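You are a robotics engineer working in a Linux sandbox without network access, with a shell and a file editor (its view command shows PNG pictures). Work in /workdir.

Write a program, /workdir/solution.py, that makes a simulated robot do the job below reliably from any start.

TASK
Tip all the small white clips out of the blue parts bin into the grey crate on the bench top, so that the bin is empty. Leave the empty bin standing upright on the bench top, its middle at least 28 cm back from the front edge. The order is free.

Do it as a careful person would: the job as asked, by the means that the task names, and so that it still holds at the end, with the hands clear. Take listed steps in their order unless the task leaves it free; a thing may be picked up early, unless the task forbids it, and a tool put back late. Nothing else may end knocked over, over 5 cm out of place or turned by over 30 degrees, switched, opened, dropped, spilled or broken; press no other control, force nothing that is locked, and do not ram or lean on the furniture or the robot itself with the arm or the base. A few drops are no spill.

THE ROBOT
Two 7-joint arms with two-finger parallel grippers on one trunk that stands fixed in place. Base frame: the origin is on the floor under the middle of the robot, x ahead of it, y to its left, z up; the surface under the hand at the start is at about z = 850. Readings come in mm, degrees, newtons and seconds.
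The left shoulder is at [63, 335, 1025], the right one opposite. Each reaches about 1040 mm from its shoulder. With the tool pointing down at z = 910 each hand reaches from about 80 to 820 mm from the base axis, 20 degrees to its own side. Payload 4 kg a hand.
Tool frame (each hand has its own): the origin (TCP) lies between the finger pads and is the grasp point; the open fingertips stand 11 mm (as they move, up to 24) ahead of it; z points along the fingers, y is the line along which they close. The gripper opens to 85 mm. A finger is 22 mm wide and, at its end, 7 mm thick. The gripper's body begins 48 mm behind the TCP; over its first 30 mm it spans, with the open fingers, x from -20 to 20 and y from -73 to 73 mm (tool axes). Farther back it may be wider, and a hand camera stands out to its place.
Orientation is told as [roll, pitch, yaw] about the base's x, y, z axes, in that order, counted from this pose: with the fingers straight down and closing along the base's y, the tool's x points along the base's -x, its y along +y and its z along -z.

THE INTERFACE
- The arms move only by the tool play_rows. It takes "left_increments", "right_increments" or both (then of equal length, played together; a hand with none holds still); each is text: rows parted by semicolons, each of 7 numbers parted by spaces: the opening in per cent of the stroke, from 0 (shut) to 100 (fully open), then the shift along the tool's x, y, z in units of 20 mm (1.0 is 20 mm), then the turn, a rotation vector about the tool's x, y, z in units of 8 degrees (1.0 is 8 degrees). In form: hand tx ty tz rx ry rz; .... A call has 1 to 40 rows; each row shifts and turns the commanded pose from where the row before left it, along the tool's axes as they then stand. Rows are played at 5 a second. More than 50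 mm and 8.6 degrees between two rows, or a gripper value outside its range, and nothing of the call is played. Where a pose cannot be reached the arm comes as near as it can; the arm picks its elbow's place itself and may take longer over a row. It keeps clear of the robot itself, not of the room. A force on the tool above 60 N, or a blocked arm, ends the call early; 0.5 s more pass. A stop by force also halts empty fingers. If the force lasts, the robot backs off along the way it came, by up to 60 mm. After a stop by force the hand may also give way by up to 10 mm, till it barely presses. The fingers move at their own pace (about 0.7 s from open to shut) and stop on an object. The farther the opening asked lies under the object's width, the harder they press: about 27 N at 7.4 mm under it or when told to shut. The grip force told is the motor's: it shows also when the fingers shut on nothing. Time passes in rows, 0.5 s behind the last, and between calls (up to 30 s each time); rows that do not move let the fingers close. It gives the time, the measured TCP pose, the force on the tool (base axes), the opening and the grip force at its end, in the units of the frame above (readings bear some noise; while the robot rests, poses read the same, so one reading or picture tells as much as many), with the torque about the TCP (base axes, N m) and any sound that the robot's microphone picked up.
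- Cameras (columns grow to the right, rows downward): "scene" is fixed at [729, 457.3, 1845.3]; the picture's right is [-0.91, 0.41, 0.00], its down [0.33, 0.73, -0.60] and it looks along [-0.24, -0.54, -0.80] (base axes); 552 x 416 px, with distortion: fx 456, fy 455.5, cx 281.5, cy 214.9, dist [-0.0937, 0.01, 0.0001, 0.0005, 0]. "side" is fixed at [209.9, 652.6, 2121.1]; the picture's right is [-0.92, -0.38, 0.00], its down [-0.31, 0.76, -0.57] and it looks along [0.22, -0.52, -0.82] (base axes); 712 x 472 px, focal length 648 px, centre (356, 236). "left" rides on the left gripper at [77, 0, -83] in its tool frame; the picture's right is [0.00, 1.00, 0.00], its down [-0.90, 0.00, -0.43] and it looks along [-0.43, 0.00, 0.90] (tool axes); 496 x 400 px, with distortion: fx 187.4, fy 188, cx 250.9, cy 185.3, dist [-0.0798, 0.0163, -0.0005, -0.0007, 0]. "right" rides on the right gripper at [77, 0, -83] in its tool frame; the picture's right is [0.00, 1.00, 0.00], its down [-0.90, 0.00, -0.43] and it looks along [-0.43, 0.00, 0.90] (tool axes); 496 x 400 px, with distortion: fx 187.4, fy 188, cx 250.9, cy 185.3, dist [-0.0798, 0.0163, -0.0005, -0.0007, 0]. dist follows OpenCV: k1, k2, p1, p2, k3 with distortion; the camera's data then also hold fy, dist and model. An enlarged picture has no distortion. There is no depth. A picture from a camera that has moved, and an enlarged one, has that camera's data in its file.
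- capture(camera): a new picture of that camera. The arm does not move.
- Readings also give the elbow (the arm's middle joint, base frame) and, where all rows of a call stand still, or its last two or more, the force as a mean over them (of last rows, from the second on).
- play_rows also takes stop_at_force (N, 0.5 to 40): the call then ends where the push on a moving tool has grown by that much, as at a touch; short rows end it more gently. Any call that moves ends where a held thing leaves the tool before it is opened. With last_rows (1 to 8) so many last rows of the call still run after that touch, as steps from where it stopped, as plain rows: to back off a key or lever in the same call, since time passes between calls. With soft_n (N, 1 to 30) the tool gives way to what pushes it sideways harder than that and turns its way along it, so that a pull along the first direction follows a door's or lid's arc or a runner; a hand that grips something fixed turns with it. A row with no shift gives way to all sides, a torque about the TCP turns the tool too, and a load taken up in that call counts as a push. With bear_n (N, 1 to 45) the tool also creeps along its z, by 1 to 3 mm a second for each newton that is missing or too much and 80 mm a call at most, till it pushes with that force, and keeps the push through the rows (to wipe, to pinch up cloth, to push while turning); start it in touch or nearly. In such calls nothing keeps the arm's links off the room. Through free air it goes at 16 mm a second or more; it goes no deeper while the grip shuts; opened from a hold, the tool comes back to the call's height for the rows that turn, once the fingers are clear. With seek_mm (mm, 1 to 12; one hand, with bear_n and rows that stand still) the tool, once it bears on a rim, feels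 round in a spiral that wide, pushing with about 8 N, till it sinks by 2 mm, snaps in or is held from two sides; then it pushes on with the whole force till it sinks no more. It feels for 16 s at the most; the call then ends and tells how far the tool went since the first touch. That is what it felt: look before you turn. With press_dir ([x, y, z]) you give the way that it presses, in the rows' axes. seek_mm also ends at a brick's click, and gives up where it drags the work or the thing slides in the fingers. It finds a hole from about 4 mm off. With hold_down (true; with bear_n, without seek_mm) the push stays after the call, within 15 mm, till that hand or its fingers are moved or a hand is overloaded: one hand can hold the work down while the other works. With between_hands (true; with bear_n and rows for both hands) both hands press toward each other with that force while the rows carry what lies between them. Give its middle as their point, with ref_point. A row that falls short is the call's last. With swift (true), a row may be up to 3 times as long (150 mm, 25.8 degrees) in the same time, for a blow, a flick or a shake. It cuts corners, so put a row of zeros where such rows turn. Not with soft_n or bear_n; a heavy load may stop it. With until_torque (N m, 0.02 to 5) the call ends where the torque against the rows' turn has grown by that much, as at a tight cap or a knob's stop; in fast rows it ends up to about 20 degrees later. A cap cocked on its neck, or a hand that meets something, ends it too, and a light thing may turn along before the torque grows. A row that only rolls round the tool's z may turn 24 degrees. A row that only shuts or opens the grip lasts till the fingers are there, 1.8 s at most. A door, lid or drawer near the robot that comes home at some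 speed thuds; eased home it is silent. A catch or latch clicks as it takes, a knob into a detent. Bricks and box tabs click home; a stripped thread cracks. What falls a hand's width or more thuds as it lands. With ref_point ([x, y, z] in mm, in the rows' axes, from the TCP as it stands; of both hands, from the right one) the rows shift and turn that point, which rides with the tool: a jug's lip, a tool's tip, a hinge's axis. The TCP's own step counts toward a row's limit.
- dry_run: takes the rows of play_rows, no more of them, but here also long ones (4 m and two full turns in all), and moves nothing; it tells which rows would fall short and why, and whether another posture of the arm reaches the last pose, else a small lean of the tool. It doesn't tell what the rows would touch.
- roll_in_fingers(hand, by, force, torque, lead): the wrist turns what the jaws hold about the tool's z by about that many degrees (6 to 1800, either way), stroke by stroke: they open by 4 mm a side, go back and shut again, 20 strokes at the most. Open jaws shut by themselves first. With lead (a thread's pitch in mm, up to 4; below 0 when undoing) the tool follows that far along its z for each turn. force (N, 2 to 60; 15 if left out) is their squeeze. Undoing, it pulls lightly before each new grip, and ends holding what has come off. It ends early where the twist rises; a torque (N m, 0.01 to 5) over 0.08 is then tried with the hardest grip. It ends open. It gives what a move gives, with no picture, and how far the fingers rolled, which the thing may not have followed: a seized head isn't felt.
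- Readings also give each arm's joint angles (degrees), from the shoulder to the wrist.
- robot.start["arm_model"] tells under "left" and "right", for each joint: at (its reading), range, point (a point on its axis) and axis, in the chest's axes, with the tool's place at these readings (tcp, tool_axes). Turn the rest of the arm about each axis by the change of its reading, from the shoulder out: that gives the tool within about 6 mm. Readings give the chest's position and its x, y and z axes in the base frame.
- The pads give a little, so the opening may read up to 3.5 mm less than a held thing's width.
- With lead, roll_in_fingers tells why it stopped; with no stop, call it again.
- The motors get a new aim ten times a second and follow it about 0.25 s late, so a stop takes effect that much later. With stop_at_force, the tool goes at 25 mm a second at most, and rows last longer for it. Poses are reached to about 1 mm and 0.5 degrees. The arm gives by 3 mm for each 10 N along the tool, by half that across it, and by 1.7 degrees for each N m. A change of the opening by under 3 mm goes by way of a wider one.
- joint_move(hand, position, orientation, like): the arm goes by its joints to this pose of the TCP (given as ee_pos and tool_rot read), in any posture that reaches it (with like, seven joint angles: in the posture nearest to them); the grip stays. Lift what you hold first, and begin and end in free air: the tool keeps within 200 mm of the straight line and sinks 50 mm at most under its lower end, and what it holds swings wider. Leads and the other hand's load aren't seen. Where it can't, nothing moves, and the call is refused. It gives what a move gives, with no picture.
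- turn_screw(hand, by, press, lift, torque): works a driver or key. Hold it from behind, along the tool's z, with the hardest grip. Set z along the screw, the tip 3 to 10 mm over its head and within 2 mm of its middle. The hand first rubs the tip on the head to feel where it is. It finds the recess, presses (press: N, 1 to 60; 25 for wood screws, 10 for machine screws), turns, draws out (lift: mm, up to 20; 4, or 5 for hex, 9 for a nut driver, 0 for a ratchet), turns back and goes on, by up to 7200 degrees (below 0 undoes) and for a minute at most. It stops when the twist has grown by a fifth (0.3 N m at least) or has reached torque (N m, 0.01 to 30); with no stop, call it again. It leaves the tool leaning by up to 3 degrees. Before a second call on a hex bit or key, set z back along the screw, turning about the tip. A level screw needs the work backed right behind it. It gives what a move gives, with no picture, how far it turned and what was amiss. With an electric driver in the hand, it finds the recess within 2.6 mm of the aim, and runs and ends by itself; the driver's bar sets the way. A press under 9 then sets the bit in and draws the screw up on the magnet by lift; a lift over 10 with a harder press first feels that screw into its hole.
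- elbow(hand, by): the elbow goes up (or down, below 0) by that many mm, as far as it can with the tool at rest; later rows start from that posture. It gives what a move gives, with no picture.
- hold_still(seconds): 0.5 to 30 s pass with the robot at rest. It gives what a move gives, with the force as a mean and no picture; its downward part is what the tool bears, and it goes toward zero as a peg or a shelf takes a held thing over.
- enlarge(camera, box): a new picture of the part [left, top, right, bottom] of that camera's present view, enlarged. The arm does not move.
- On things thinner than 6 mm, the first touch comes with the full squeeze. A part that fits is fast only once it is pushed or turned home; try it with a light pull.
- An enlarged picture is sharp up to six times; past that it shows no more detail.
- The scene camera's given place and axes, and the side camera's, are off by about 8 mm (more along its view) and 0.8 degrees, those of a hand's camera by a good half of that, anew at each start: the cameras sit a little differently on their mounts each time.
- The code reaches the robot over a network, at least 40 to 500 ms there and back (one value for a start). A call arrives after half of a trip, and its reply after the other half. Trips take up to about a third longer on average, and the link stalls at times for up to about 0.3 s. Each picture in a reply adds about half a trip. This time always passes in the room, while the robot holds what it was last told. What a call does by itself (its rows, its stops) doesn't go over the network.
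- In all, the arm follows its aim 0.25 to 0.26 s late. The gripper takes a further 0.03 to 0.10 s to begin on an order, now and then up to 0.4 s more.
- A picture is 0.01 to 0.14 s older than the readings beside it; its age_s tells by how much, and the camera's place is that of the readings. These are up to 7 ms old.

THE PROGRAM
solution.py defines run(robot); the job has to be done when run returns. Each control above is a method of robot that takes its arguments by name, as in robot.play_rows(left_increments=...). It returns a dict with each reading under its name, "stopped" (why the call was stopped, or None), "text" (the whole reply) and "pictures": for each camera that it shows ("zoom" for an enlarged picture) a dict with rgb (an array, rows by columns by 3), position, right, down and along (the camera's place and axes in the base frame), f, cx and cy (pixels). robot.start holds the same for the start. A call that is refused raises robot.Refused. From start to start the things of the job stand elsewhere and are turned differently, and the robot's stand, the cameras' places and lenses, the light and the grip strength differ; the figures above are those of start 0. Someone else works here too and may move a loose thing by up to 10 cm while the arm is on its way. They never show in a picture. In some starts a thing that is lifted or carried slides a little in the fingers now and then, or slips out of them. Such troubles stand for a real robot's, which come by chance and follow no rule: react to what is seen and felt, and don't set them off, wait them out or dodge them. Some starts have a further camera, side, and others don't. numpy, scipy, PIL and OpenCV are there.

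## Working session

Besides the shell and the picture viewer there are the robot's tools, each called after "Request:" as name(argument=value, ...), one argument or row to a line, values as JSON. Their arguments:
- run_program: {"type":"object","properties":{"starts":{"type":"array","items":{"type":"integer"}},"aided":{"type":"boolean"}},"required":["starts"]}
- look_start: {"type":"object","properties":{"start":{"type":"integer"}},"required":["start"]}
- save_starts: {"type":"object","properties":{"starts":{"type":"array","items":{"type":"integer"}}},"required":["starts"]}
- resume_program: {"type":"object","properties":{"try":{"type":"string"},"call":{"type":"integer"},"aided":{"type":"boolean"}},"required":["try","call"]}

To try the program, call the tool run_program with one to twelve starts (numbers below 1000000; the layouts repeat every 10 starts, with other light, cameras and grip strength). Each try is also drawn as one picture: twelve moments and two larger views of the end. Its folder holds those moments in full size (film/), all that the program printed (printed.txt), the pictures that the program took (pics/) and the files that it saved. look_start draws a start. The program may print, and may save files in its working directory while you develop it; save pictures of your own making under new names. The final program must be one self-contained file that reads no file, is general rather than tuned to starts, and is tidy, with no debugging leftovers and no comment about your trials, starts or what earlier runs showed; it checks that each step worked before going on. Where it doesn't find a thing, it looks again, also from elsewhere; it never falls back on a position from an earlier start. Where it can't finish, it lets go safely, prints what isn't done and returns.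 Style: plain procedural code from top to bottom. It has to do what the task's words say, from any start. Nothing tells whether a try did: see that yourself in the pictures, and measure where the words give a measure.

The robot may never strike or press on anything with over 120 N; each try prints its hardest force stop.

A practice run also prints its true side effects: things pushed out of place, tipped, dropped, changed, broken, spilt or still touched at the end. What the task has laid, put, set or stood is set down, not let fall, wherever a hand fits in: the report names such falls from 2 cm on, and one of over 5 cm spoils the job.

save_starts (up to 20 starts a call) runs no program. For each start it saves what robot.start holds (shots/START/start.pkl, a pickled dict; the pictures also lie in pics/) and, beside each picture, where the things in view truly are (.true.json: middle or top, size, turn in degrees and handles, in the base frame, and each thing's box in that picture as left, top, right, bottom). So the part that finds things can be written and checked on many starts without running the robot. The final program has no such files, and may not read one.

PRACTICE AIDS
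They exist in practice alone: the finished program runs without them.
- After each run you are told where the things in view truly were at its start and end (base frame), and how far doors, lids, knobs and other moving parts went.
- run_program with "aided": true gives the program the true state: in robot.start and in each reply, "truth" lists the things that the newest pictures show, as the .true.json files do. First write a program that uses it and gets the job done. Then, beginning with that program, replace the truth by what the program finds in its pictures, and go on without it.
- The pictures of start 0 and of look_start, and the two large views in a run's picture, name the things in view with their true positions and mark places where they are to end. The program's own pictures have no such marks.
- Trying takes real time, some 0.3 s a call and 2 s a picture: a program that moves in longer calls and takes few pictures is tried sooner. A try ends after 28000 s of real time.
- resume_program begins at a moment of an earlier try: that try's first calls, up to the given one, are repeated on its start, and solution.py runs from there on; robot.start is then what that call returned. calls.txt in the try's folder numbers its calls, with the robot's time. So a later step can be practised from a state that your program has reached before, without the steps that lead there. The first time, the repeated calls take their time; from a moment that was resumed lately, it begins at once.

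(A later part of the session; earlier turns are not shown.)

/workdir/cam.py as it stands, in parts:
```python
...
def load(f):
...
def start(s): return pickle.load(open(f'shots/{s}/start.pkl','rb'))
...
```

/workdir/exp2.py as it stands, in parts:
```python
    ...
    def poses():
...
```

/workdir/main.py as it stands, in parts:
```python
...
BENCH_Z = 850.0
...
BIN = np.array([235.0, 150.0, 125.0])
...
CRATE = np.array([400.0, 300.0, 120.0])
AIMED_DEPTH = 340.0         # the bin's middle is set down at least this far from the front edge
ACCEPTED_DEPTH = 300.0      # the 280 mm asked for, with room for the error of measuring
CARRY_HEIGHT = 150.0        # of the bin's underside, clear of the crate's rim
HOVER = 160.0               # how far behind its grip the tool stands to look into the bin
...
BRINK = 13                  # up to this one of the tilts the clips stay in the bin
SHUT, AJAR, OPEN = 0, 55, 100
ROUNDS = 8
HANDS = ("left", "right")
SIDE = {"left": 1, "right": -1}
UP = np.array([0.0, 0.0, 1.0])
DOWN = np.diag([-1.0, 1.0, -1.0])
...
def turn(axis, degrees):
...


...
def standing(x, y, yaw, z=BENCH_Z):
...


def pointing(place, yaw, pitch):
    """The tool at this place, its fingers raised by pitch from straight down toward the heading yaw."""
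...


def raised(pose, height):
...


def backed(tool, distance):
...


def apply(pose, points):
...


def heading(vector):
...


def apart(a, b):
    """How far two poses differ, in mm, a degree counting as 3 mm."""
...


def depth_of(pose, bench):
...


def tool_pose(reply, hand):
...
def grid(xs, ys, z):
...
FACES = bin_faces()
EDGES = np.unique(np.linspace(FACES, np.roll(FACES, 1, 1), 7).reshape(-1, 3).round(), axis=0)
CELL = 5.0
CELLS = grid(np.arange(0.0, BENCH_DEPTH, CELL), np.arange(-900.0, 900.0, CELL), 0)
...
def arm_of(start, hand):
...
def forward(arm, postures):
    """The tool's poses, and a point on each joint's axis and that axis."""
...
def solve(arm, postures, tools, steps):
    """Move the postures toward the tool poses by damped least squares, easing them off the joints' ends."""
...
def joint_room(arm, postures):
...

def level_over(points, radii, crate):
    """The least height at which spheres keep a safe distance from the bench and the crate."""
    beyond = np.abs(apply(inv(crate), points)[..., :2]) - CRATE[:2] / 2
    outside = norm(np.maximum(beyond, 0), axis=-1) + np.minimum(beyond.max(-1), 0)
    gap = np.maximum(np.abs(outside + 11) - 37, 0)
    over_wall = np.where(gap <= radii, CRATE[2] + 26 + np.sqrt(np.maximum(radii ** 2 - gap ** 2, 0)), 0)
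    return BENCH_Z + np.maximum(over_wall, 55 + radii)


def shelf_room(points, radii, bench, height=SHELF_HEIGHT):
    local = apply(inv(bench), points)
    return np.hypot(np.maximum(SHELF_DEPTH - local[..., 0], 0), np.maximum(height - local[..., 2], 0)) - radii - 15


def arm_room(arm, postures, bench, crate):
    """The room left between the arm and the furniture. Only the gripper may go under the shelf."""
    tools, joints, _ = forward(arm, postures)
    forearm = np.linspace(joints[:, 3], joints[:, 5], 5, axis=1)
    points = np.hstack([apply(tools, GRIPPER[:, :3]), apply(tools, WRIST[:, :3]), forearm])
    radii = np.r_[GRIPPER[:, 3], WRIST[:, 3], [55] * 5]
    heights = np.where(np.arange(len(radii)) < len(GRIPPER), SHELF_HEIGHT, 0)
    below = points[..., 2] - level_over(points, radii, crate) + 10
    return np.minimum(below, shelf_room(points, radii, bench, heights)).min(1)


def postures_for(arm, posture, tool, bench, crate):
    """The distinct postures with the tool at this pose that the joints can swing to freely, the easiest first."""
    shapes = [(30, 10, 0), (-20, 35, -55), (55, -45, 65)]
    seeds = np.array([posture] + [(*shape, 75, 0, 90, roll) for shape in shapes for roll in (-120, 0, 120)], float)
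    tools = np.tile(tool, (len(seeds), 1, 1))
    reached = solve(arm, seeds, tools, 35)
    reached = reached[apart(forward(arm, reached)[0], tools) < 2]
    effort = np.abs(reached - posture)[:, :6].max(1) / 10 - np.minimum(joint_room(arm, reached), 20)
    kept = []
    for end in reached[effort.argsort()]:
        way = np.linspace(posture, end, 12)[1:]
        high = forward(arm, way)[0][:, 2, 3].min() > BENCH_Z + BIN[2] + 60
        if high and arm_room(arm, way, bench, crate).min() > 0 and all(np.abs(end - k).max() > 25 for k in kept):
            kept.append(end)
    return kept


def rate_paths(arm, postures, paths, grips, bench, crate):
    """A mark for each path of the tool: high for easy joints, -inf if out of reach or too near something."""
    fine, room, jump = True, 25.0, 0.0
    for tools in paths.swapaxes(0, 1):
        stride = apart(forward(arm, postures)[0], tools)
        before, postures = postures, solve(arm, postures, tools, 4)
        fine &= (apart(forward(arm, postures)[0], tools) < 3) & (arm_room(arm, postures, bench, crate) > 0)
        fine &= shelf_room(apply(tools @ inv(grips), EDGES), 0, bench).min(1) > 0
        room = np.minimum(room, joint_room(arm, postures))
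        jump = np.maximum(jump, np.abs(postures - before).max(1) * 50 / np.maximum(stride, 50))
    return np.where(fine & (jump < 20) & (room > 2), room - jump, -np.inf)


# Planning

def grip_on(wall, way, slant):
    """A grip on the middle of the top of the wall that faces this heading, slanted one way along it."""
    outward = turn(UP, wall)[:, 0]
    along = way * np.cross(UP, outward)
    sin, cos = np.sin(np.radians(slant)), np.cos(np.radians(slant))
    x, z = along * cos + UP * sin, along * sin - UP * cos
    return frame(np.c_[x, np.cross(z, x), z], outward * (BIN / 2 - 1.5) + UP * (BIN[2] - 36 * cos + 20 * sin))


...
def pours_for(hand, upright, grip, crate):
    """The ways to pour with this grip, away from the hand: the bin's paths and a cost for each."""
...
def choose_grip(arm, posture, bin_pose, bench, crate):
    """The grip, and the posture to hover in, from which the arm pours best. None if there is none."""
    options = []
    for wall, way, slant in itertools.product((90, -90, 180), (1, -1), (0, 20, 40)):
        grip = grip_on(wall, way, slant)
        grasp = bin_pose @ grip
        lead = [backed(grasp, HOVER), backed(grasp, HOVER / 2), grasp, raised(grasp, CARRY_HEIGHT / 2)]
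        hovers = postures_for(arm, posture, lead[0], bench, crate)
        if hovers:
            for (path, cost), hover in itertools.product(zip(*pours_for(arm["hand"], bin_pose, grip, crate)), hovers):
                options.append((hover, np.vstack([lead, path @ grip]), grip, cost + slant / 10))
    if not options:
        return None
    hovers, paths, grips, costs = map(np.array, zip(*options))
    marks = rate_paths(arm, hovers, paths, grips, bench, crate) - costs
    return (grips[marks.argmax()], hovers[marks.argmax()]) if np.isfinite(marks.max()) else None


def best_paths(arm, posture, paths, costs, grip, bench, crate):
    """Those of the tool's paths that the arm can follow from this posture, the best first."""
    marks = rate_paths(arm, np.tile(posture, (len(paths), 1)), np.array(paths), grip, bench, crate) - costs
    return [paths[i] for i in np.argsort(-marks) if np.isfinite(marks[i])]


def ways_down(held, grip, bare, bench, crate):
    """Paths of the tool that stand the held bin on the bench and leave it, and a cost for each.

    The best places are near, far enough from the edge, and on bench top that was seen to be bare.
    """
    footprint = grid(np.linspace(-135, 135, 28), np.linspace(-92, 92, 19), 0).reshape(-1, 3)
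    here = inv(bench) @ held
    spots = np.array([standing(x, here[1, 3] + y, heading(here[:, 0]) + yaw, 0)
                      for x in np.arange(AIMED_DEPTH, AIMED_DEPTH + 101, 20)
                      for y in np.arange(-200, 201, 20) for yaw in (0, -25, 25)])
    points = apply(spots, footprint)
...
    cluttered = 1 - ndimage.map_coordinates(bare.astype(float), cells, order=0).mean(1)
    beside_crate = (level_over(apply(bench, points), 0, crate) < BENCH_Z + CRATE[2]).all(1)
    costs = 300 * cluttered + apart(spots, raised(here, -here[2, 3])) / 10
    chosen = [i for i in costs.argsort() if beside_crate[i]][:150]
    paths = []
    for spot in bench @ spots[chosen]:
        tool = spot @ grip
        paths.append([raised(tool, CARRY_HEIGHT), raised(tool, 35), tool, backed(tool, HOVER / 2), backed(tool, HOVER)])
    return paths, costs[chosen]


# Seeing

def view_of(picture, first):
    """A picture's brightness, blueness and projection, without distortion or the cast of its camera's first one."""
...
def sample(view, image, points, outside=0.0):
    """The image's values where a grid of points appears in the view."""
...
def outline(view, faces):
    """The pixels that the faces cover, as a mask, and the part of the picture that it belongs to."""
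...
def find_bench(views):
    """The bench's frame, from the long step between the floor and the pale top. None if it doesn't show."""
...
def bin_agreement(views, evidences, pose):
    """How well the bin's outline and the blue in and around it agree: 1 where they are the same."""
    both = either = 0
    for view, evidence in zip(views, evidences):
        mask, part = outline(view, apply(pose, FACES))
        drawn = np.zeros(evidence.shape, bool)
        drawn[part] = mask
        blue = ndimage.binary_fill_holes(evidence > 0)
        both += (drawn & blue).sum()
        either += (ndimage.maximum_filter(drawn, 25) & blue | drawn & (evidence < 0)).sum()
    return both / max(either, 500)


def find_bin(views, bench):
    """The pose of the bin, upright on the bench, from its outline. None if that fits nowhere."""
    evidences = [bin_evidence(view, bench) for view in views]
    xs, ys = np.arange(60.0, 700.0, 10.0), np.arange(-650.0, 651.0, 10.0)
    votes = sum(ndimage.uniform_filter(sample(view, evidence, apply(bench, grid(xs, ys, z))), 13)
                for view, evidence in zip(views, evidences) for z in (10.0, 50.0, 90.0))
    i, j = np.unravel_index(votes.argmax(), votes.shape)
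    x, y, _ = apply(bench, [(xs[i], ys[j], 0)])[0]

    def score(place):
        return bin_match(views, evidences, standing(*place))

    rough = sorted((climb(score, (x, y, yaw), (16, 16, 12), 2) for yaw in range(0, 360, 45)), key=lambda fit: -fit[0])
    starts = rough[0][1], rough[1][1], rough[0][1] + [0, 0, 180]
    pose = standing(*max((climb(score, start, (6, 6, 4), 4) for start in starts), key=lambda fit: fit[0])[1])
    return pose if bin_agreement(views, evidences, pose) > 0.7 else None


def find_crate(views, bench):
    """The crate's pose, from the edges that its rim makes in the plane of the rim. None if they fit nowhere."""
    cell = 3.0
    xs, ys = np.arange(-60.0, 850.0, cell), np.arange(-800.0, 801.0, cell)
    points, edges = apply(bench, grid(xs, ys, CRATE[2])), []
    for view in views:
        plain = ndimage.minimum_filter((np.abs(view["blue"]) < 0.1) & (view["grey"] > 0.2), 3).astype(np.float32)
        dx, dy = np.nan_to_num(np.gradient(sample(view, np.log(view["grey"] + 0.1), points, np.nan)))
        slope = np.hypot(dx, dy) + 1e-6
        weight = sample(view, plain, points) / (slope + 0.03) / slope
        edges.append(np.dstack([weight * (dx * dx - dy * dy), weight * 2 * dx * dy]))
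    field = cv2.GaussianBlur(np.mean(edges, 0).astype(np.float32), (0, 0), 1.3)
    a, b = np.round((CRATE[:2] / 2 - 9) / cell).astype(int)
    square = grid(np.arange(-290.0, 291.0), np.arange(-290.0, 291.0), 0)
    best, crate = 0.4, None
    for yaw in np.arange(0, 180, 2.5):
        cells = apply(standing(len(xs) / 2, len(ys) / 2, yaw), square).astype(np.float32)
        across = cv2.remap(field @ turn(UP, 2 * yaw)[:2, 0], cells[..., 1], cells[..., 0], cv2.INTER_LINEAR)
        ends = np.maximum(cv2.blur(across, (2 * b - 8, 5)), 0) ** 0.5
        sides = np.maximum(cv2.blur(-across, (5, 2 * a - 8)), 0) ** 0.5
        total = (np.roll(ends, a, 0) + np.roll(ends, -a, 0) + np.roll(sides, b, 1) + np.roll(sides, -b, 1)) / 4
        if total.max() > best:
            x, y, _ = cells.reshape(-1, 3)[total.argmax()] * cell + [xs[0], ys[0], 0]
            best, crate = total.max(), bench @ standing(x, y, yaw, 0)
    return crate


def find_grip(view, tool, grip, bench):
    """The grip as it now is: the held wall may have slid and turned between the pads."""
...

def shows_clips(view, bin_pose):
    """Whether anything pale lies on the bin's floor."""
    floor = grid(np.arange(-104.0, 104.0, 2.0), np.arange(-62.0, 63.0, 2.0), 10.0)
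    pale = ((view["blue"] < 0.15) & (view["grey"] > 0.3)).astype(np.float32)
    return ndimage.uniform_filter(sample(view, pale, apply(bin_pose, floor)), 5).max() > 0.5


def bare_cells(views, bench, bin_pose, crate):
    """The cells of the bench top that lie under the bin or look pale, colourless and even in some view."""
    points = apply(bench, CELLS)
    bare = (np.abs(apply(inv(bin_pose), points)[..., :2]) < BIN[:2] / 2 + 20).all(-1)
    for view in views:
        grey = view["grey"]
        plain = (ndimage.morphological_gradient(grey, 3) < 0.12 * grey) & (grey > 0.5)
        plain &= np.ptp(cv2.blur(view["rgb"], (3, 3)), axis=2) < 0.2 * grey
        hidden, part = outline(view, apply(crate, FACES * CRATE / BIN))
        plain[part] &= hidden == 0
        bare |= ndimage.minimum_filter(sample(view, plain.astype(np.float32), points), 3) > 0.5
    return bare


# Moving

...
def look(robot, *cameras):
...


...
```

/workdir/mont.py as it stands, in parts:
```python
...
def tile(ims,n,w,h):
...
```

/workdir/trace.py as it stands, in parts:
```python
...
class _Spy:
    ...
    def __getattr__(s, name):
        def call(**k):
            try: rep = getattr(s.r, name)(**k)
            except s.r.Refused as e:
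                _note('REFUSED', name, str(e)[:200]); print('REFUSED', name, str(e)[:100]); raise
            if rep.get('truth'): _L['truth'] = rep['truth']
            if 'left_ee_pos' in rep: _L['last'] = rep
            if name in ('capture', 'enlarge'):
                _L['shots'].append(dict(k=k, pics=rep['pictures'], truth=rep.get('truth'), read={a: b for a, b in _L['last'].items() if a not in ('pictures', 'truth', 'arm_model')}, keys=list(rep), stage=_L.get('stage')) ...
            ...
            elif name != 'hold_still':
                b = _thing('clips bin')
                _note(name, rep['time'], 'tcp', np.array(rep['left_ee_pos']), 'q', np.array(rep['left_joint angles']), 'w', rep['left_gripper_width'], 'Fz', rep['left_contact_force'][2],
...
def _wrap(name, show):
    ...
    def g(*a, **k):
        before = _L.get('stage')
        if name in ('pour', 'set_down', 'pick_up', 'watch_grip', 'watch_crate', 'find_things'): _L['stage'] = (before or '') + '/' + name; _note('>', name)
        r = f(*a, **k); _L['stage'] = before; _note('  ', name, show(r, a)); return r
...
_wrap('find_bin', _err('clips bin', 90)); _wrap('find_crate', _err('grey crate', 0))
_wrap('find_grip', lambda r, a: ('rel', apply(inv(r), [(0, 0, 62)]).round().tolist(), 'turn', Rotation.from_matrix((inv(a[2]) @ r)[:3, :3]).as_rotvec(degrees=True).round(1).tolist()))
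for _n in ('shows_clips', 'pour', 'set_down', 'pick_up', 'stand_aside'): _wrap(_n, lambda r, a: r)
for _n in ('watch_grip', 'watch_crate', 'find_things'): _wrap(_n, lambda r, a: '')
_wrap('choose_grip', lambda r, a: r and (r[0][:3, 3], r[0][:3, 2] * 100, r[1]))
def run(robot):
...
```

```bash
cd /workdir && cat > e1.py <<'E'
import re,pickle,sys,glob
src=open('main.py').read()
src=src.replace("best, crate = 0.4, None","best, crate = 0.0, None").replace("    return crate\n\n\ndef find_grip","    return crate,best\n\n\ndef find_grip").replace("grid(xs, ys, CRATE[2])","grid(xs, ys, RIM)")
src=src.replace("return pose if bin_agreement(views, evidences, pose) > 0.7 else None","return pose,bin_agreement(views, evidences, pose)")
exec(src); from kin import LAY
np.set_printoptions(precision=0,suppress=True,linewidth=200)
def th(t,n): return next((x for x in t if x['name']==n),None)
for s in range(1,10):
    D=pickle.load(open(f'runs/007_start{s}/shots.pkl','rb')); S=D['start']; V=lambda sh:[view_of(p,S['pictures'][c]) for c,p in sh['pics'].items()][0]
    V0=[view_of(S['pictures'][h],S['pictures'][h]) for h in HANDS]; bench=find_bench(V0); L=LAY[s%10]
    W=[sh for sh in D['shots'] if sh['stage']=='/pour/watch_crate'][:2]; out=[]
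    for RIM in(120,112):
        for vs in(V0,[V(W[0])],[V(W[1])]):
            K,q=find_crate(vs,bench); out.append('%s %.2f'%(K[:2,3]-L[3:5],q))
    B,q=find_bin([V(D['shots'][0]),V(D['shots'][1])],bench); t=th(D['shots'][0]['truth'],'clips bin')
    # painted out
    def paint(v,pose,faces):
        v=dict(v,grey=v['grey'].copy(),blue=v['blue'].copy(),rgb=v['rgb'].copy()); m,part=outline(v,apply(pose,faces)); M=np.zeros(v['grey'].shape,np.uint8); M[part]=m; M=cv2.dilate(M,np.ones((13,13)))
        v['grey']=cv2.inpaint((np.clip(v['grey'],0,2)*120).astype(np.uint8),M,5,cv2.INPAINT_TELEA).astype(np.float32)/120; v['blue'][M>0]=0; return v
    Kt=standing(*L[3:6]); Bt=standing(L[0],L[1],L[2]-90); RIM=112
    print(s,'120:',*out[:3],'| 112:',*out[3:],'| bin %s %.2f'%(B[:2,3]-t['centre'][:2],q),'| absent: crate %.2f %.2f bin %.2f'%(find_crate([paint(v,Kt,FACES*CRATE/BIN) for v in V0],bench)[1],find_crate([paint(V(W[0]),Kt,FACES*CRATE/BIN)],bench)[1],find_bin([paint(v,Bt,FACES) for v in V0],bench)[1]))
E
python3 e1.py
```

```text
1 120: [-15.  -1.] 0.58 [ -9. -26.] 0.66 [ -9. -23.] 0.50 | 112: [ -7. -12.] 0.59 [  1. -19.] 0.71 [  1. -16.] 0.51 | bin [ 5. -2.] 0.90 | absent: crate 0.34 0.42 bin 0.00
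2 120: [-7.  4.] 0.59 [  2. -16.] 0.66 [  2. -12.] 0.66 | 112: [ 1. -1.] 0.59 [11. -4.] 0.67 [ 9. -2.] 0.66 | bin [ 5. -4.] 0.89 | absent: crate 0.37 0.44 bin 0.00
3 120: [-4. -0.] 0.60 [ -6. -10.] 0.70 [-3. -9.] 0.62 | 112: [ 3. -5.] 0.60 [ 2. -2.] 0.67 [5. 1.] 0.62 | bin [3. 3.] 0.93 | absent: crate 0.38 0.38 bin 0.85
4 120: [-2. -2.] 0.60 [-4. -5.] 0.58 [ -9. -13.] 0.57 | 112: [ 3. -4.] 0.57 [-1. -6.] 0.56 [-4. -5.] 0.56 | bin [ 2. -4.] 0.87 | absent: crate 0.40 0.39 bin 0.00
5 120: [-5. 14.] 0.61 [  6. -11.] 0.65 [  3. -12.] 0.65 | 112: [-1.  9.] 0.62 [10. -1.] 0.62 [10. -1.] 0.62 | bin [-8. -0.] 0.89 | absent: crate 0.37 0.41 bin 0.00
6 120: [ 1. 12.] 0.59 [  1. -18.] 0.66 [  1. -15.] 0.71 | 112: [4. 6.] 0.59 [10. -9.] 0.63 [10. -6.] 0.67 | bin [  3. -10.] 0.86 | absent: crate 0.37 0.46 bin 0.00
7 120: [-6.  7.] 0.58 [  1. -16.] 0.66 [ 5. -7.] 0.61 | 112: [0. 1.] 0.60 [ 9. -3.] 0.65 [9. 1.] 0.60 | bin [-4. -4.] 0.94 | absent: crate 0.39 0.40 bin 0.81
8 120: [-0.  4.] 0.55 [-4. -3.] 0.64 [-4. -3.] 0.63 | 112: [9. 0.] 0.54 [6. 4.] 0.62 [ 8. 13.] 0.61 | bin [-2.  3.] 0.91 | absent: crate 0.38 0.44 bin 0.00
9 120: [-2. -1.] 0.61 [  8. -14.] 0.62 [ 9. -6.] 0.64 | 112: [-0. -7.] 0.62 [10. -3.] 0.60 [10.  6.] 0.62 | bin [8. 7.] 0.88 | absent: crate 0.41 0.41 bin 0.00
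```

```bash
cd /workdir && python3 - <<'E'
s=open('main.py').read()
def rep(a,b):
    global s
    assert s.count(a)==1,(s.count(a),a)
    s=s.replace(a,b)
def cut(a,b,new=''):
    global s
    i=s.index(a); j=s.index(b,i) if b else len(s); s=s[:i]+new+s[j:]
# planning margins
rep('''    gap = np.maximum(np.abs(outside + 11) - 37, 0)
    over_wall = np.where(gap <= radii, CRATE[2] + 26 + np.sqrt(np.maximum(radii ** 2 - gap ** 2, 0)), 0)
    return BENCH_Z + np.maximum(over_wall, 55 + radii)''','''    gap = np.maximum(np.abs(outside + 11) - 41, 0)
    over_wall = np.where(gap <= radii, CARRY_HEIGHT + np.sqrt(np.maximum(radii ** 2 - gap ** 2, 0)), 0)
    return BENCH_Z + np.maximum(over_wall, 65 + radii)''')
rep('''- radii - 15
''','''- radii - 10
''')
rep('''    below = points[..., 2] - level_over(points, radii, crate) + 10
''','''    below = points[..., 2] - level_over(points, radii, crate) + 20
''')
rep('''arm_room(arm, way, bench, crate).min() > 0 and''','''arm_room(arm, way, bench, crate).min() > 5 and''')
cut('def rate_paths','# Planning','''def rate_paths(arm, postures, paths, grips, bench, crate, spare=0):
    """A mark for each path of the tool: high for easy joints, -inf if out of reach or with too little room to spare."""
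    fine, ease, jump = True, 25.0, 0.0
    for tools in paths.swapaxes(0, 1):
        stride = apart(forward(arm, postures)[0], tools)
        before, postures = postures, solve(arm, postures, tools, 4)
        fine &= (apart(forward(arm, postures)[0], tools) < 3) & (arm_room(arm, postures, bench, crate) > spare)
        fine &= shelf_room(apply(tools @ inv(grips), EDGES), 0, bench).min(1) > spare
        ease = np.minimum(ease, joint_room(arm, postures))
        jump = np.maximum(jump, np.abs(postures - before).max(1) * 50 / np.maximum(stride, 50))
    return np.where(fine & (jump < 22 - spare / 3) & (ease > spare / 2), ease - jump, -np.inf)


''')
rep('''BIN[2] - 36 * cos + 20 * sin''','''BIN[2] - 39 * cos + 20 * sin''')
rep('''cost + slant / 10))''','''cost + slant ** 2 / 120))''')
rep('''    marks = rate_paths(arm, hovers, paths, grips, bench, crate) - costs
    return (grips[marks.argmax()], hovers[marks.argmax()]) if np.isfinite(marks.max()) else None
''','''    for spare in (15, 5):
        marks = rate_paths(arm, hovers, paths, grips, bench, crate, spare) - costs
        if np.isfinite(marks.max()):
            return grips[marks.argmax()], hovers[marks.argmax()]
    return None
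''')
cut('def ways_down','# Seeing','''def ways_down(held, grip, bare, bench, crate):
    """Paths of the tool that stand the held bin on the bench and leave it, and a cost for each.

    The best places are near, far enough from the edge, away from the crate and on bare bench top.
    """
    here = inv(bench) @ raised(held, BENCH_Z - held[2, 3])
    spots = np.array([standing(x, here[1, 3] + y, heading(here[:, 0]) + yaw, 0)
                      for x in np.arange(AIMED_DEPTH, AIMED_DEPTH + 81, 20)
                      for y in np.arange(-240, 241, 20) for yaw in (0, -25, 25)])
    points = apply(spots, grid(np.linspace(-135, 135, 28), np.linspace(-92, 92, 19), 0).reshape(-1, 3))
    cells = np.moveaxis((points - CELLS[0, 0])[..., :2] / CELL, -1, 0)
    cluttered = 1 - ndimage.map_coordinates(bare.astype(float), cells, order=0).mean(1)
    gap = outside_of(crate, apply(bench, points)).min(1)
    costs = 200 * cluttered + apart(spots, here) / 10 + np.maximum(60 - gap, 0) / 2
    chosen = [i for i in costs.argsort() if gap[i] > 25][:200]
    paths = [[raised(tool, CARRY_HEIGHT), raised(tool, 65), tool, backed(tool, HOVER / 2), backed(tool, HOVER)]
             for tool in bench @ spots[chosen] @ grip]
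    return paths, costs[chosen]


''')
rep('''def level_over(points, radii, crate):
    """The least height at which spheres keep a safe distance from the bench and the crate."""
    beyond = np.abs(apply(inv(crate), points)[..., :2]) - CRATE[:2] / 2
    outside = norm(np.maximum(beyond, 0), axis=-1) + np.minimum(beyond.max(-1), 0)
    gap = np.maximum(np.abs(outside + 11) - 41, 0)''','''def outside_of(box, points, size=CRATE):
    """How far the points lie outside a box, seen from above; below zero inside it."""
    beyond = np.abs(apply(inv(box), points)[..., :2]) - size[:2] / 2
    return norm(np.maximum(beyond, 0), axis=-1) + np.minimum(beyond.max(-1), 0)


def level_over(points, radii, crate):
    """The least height at which spheres keep a safe distance from the bench and the crate's walls."""
    gap = np.maximum(np.abs(outside_of(crate, points) + 11) - 41, 0)''')
rep('''    bare = (np.abs(apply(inv(bin_pose), points)[..., :2]) < BIN[:2] / 2 + 20).all(-1)
''','''    bare = outside_of(bin_pose, points, BIN) < 25
''')
rep('''    marks = rate_paths(arm, np.tile(posture''','''    if not paths:
        return []
    marks = rate_paths(arm, np.tile(posture''')
# seeing
rep('both = either = 0','both = either = whole = 0')
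rep('''    return both / max(either, 500)''','''        whole += drawn.sum()
    return both / max(either, whole / 2, 500)''')
rep('grid(xs, ys, CRATE[2])','grid(xs, ys, CRATE[2] - 6)')
rep('best, crate = 0.4, None','best, crate = 0.47, None')
cut('def find_grip','def bare_cells','''def shows_clips(view, bin_pose):
    """Whether a pale patch with blue all round it lies on the bin's floor."""
    blue = view["blue"] > 0.17
    pale = (ndimage.binary_fill_holes(blue) & ~blue & (view["grey"] > 0.25)).astype(np.float32)
    floor = grid(np.arange(-116.0, 117.0, 2.0), np.arange(-74.0, 75.0, 2.0), 10.0)
    return ndimage.uniform_filter(sample(view, pale, apply(bin_pose, floor)), 5).max() > 0.5


''')
cut('# Moving',None,'''# Moving. The dict "now" holds the arms, the latest readings and where things were last seen.

def posture_of(now, hand):
    return np.array(now["readings"][hand + "_joint angles"])


def rows_through(at, poses, opening, step, angle):
    """Rows that lead the tool through the poses, none longer than step or turning by more than angle."""
    rows = []
    for pose in poses:
        shift, twist = (pose - at)[:3, 3], Rotation.from_matrix(at[:3, :3].T @ pose[:3, :3]).as_rotvec(degrees=True)
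        count = int(max(norm(shift) / step, norm(twist) / angle)) + 1
        for axes in at[:3, :3] @ turn(twist, np.arange(count) / count):
            rows.append(" ".join(f"{n:.4f}" for n in (opening, *shift @ axes / count / 20, *twist / count / 8)))
        at = pose
    return rows


def play(robot, now, poses, opening, step=30.0, angle=7.0, **options):
    """Lead the carrying hand through the poses. True if it arrived."""
    hand = now["carrier"]
    rows = rows_through(tool_pose(now["readings"], hand), poses, opening, step, angle)
    for first in range(0, len(rows), 40):
        now["readings"] = robot.play_rows(**{hand + "_increments": ";".join(rows[first:first + 40])}, **options)
        if now["readings"]["stopped"]:
            return False
    return apart(carrier_pose(now), poses[-1]) < 20


def carrier_pose(now):
    return tool_pose(now["readings"], now["carrier"])


def holds(now):
    return 1.3 < now["readings"][now["carrier"] + "_gripper_width"] < 10


def carry(robot, now, poses, **pace):
    """Lead the shut hand through the poses. True if it arrived with the bin's wall between its fingers."""
    return play(robot, now, poses, SHUT, **pace) and holds(now)


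def in_reach(robot, now, poses):
    rows = rows_through(carrier_pose(now), poses, SHUT, np.inf, np.inf)
    return "fall short" not in robot.dry_run(**{now["carrier"] + "_increments": ";".join(rows)})["text"]


def swing_to(robot, now, hand, tool, postures=None):
    """Move a hand by its joints to this pose, in the first posture that the robot accepts. True if it is there."""
    if apart(tool_pose(now["readings"], hand), tool) < 5:
        return True
    if postures is None:
        postures = postures_for(now["arms"][hand], posture_of(now, hand), tool, now["bench"], now["crate"])
    orientation = Rotation.from_matrix(tool[:3, :3] @ DOWN).as_euler("xyz", degrees=True).tolist()
    for posture in postures:
        try:
            now["readings"] = robot.joint_move(hand=hand, position=tool[:3, 3].tolist(), orientation=orientation,
                                               like=posture.tolist())
        except robot.Refused:
            continue
        return apart(tool_pose(now["readings"], hand), tool) < 20
    return False


def look(robot, *cameras):
    return [view_of(robot.capture(camera=c)["pictures"][c], robot.start["pictures"][c]) for c in cameras]


def look_from_afar(robot):
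    return look(robot, *(camera for camera in robot.start["pictures"] if camera not in HANDS))


# The steps of the job

def find_things(robot, now):
    """Find the bench, the bin and the crate: with the hand cameras, else with all, else from other places."""
    bin_pose = crate = None
    for attempt, lookout in enumerate((None, None, (400, 330, 1250), (330, 120, 1300), (440, 200, 1200))):
        for hand in HANDS if lookout else ():
            tool = pointing(np.multiply(lookout, [1, SIDE[hand], 1]), 0, 15)
            swing_to(robot, now, hand, tool, [now["arms"][hand]["at"]])
        now["views"] = look(robot, *HANDS)
        views = now["views"] + (look_from_afar(robot) if attempt else [])
        if now["bench"] is None:
            now["bench"] = find_bench(now["views"])
        if now["bench"] is not None:
            bin_pose = find_bin(views, now["bench"]) if bin_pose is None else bin_pose
            crate = find_crate(views, now["bench"]) if crate is None else crate
        if bin_pose is not None and crate is not None:
            now.update(bin=bin_pose, crate=crate)
            return True
    return False


def watch_crate(robot, now):
    """Look for the crate with the idle hand's camera, else with the fixed ones too. True if it is seen."""
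    views = look(robot, now["watcher"])
    crate = find_crate(views, now["bench"])
    if crate is None:
        crate = find_crate(views + look_from_afar(robot), now["bench"])
    if crate is not None:
        now["crate"] = crate
    return crate is not None


def inspect_bin(robot, now):
    """From over the bin, measure its pose and see whether it is empty. True if it stands where it was expected."""
    views = look(robot, now["carrier"], now["watcher"])
    seen = find_bin(views, now["bench"])
    if seen is None or apart(seen, now["bin"]) > 60:
        return False
    now["bin"], now["views"] = seen, now["views"] + views[:1]
    now["empty"] = now["tipped"] and not shows_clips(views[0], seen)
    return True


def finished(now):
    return now["empty"] and depth_of(now["bin"], now["bench"]) >= ACCEPTED_DEPTH


def stand_aside(robot, now):
    """Put the idle hand beside the crate, out of the way, with the crate and the bin in its view."""
    side = SIDE[now["watcher"]]
    for gap, yaw in ((380, 38), (330, 25), (330, 10)):
        place = 340, side * max(round(side * now["crate"][1, 3] + gap, -2), 500), 1300
        if swing_to(robot, now, now["watcher"], pointing(place, -side * yaw, 45)):
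            return True
    return False


def approach(robot, now):
    """Choose a grip and hover over it. True if the bin is still there."""
    hand = now["carrier"]
    choice = choose_grip(now["arms"][hand], posture_of(now, hand), now["bin"], now["bench"], now["crate"])
    if choice is None:
        print("From where the bin stands, no grip serves to pour.")
        return False
    now["grip"], posture = choice
    return swing_to(robot, now, hand, backed(now["bin"] @ now["grip"], HOVER), [posture]) and inspect_bin(robot, now)


def pick_up(robot, now):
    """Feel down over the wall, see that the bin hasn't moved, shut and lift. If a step fails, the hand backs off."""
    grasp = now["bin"] @ now["grip"]
    now["bare"] = bare_cells(now["views"], now["bench"], now["bin"], now["crate"])
    if play(robot, now, [backed(grasp, HOVER / 2)], AJAR) and play(robot, now, [grasp], AJAR, stop_at_force=8):
        seen = find_bin(look(robot, now["carrier"], now["watcher"]), now["bench"])
        if (seen is not None and apart(seen, now["bin"]) < 40 and carry(robot, now, [grasp])
                and carry(robot, now, [raised(grasp, 70)], step=10) and carry(robot, now, [raised(grasp, CARRY_HEIGHT)])):
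            return True
    let_go(robot, now, backed(grasp, HOVER))
    return False


def let_go(robot, now, hover):
    """Open the fingers where they are, then draw them off to the hovering pose."""
    play(robot, now, [carrier_pose(now)], AJAR)
    play(robot, now, [backed(hover, -HOVER / 2), hover] if carrier_pose(now)[2, 3] < BENCH_Z + 170 else [hover], AJAR)
    play(robot, now, [hover], OPEN)


def pour(robot, now):
    """Tip the held bin out over the crate and bring it back upright. True if it was tipped all the way."""
    if not watch_crate(robot, now):
        return False
    hand, grip, crate, upright = now["carrier"], now["grip"], now["crate"], carrier_pose(now)
    paths, costs = pours_for(hand, upright @ inv(grip), grip, crate)
    paths = best_paths(now["arms"][hand], posture_of(now, hand), [p @ grip for p in paths], costs, grip, now["bench"], crate)
    path = next((path for path in paths[:8] if in_reach(robot, now, path)), None)
    if path is None:
        return False
    tipped = (carry(robot, now, path[:BRINK + 1]) and watch_crate(robot, now)
              and min(apart(now["crate"] @ standing(0, 0, yaw, 0), crate) for yaw in (0, 180)) < 40
              and carry(robot, now, path[BRINK + 1:], angle=4))
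    reached = apart(path, carrier_pose(now)).argmin()
    play(robot, now, [*path[reached::-1], upright], SHUT, step=45, angle=8.4)
    return tipped


def lower(robot, now, down):
    """Lower the bin till it touches, press it level and let go, unless it touched far above the bench top."""
    play(robot, now, [raised(down, -20)], SHUT, step=4, stop_at_force=5)
    touch = carrier_pose(now)
    if touch[2, 3] > down[2, 3] + 50 and holds(now):
        return False
    if holds(now):
        play(robot, now, [touch] * 10, SHUT, bear_n=12, press_dir=(-UP @ touch[:3, :3]).tolist())
    let_go(robot, now, backed(down, HOVER))
    now["bin"] = down @ inv(now["grip"])
    return True


def set_down(robot, now):
    """Stand the bin on the best free place; if none will do, where it came from."""
    hand, grip, home = now["carrier"], now["grip"], now["bin"] @ now["grip"]
    for _ in range(3):
        if not holds(now):
            break
        watch_crate(robot, now)
        paths, costs = ways_down(carrier_pose(now) @ inv(grip), grip, now["bare"], now["bench"], now["crate"])
        paths = best_paths(now["arms"][hand], posture_of(now, hand), paths, costs, grip, now["bench"], now["crate"])
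        if not paths:
            break
        over, near, down = paths[0][:3]
        if carry(robot, now, [over, near]) and lower(robot, now, down):
            return
        play(robot, now, [over], SHUT)
        now["bare"] &= outside_of(down @ inv(grip), apply(now["bench"], CELLS), BIN) > 0
    if not (carry(robot, now, [raised(home, CARRY_HEIGHT)]) and lower(robot, now, home)):
        let_go(robot, now, backed(home, HOVER))


def run(robot):
    now = dict(arms={hand: arm_of(robot.start, hand) for hand in HANDS}, readings=robot.start,
               bench=None, tipped=False, empty=False)
    if not find_things(robot, now):
        print("Not done: the bench's edge, the bin or the crate was not found. Nothing was touched.")
        return
    now["carrier"], now["watcher"] = HANDS if now["bin"][1, 3] > now["crate"][1, 3] else HANDS[::-1]

    for _ in range(ROUNDS):
        if stand_aside(robot, now) and approach(robot, now) and not finished(now):
            if pick_up(robot, now):
                for _ in range(3):
                    if now["empty"] or not holds(now):
                        break
                    if pour(robot, now):
                        now["tipped"] = True
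                        break
                set_down(robot, now)
                inspect_bin(robot, now)
            else:
                print("The bin had moved, was missed or left the fingers.")

        for hand in (now["carrier"], now["watcher"]) if finished(now) else (now["carrier"],):
            swing_to(robot, now, hand, tool_pose(robot.start, hand))
        if not find_things(robot, now):
            print("Not done: the bin is not seen standing on the bench, or the crate is not seen.")
            return
        if finished(now):
            print(f"Done: the bin is empty and stands {depth_of(now['bin'], now['bench']):.0f} mm from the front edge.")
            return
    print("Not done:", "the bin is too near the front edge." if now["empty"] else "the bin is not seen to be empty.")
''')
open('main.py','w').write(s)
t=open('trace.py').read()
t=t.replace("('pour', 'set_down', 'pick_up', 'watch_grip', 'watch_crate', 'find_things')","('pour', 'set_down', 'pick_up', 'inspect_bin', 'watch_crate', 'find_things')")
t=t[:t.index("_wrap('find_grip'")]+'''_wrap('bin_agreement', lambda r, a: round(r, 2))
for _n in ('shows_clips', 'pour', 'set_down', 'pick_up', 'stand_aside', 'inspect_bin', 'lower'): _wrap(_n, lambda r, a: r)
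for _n in ('watch_crate', 'find_things'): _wrap(_n, lambda r, a: '')
_wrap('best_paths', lambda r, a: (len(r), 'of', len(a[2])))
'''+t[t.index("_wrap('choose_grip'"):]
open('trace.py','w').write(t)
E
python3 t1.py 0 10 | cut -c1-140; cat main.py trace.py > solution.py; python3 -c "import solution"; wc -l main.py
```

```text
0 edge 2 bin 4 crate 3 (array([ 0., 74., 95.]), array([ 34.,  -0., -94.]), array([ 24.,   3.,  24.,  98., -10.,  61.,  26.])) watch [array([
1 edge -2 bin 15 crate 11 (array([-116.,    0.,   86.]), array([  -0.,   -0., -100.]), array([-19.,  18., -39.,  79.,  12.,  86.,  80.])) wa
2 edge -0 bin 11 crate 2 (array([-116.,    0.,   95.]), array([ -0., -34., -94.]), array([-23.,  19., -35.,  81.,  -6.,  72.,  60.])) watch 
3 edge 2 bin 10 crate 6 (array([-116.,    0.,   86.]), array([  -0.,   -0., -100.]), array([ 11.,  23., -22.,  70.,   8.,  88.,  43.])) watc
4 edge 2 bin 15 crate 3 (array([-116.,    0.,   95.]), array([ -0., -34., -94.]), array([-23.,  29., -37.,  68.,  -3.,  84.,  79.])) watch [
5 edge 4 bin 16 crate 12 (array([-116.,    0.,   95.]), array([  0.,  34., -94.]), array([-12.,  34., -15.,  54., -10.,  84.,  66.])) watch 
6 edge 2 bin 13 crate 10 (array([  0., -74.,  95.]), array([-34.,  -0., -94.]), array([ 46.,   8.,  28.,  93.,   6.,  62., -29.])) watch [ar
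7 edge 2 bin 3 crate 1 (array([ 0., 74., 86.]), array([  -0.,    0., -100.]), array([  4.,  19., -26.,  76.,   8.,  87.,  -5.])) watch [arra
8 edge 6 bin 16 crate 9 (array([ 0., 74., 86.]), array([  -0.,    0., -100.]), array([  3.,  33., -13.,  53.,   7.,  95.,  22.])) watch [arr
9 edge 4 bin 15 crate 4 (array([  0., -74.,  95.]), array([ 34.,   0., -94.]), array([ 14.,  34., -38.,  60.,  29.,  73., -26.])) watch [arr
723 main.py
```

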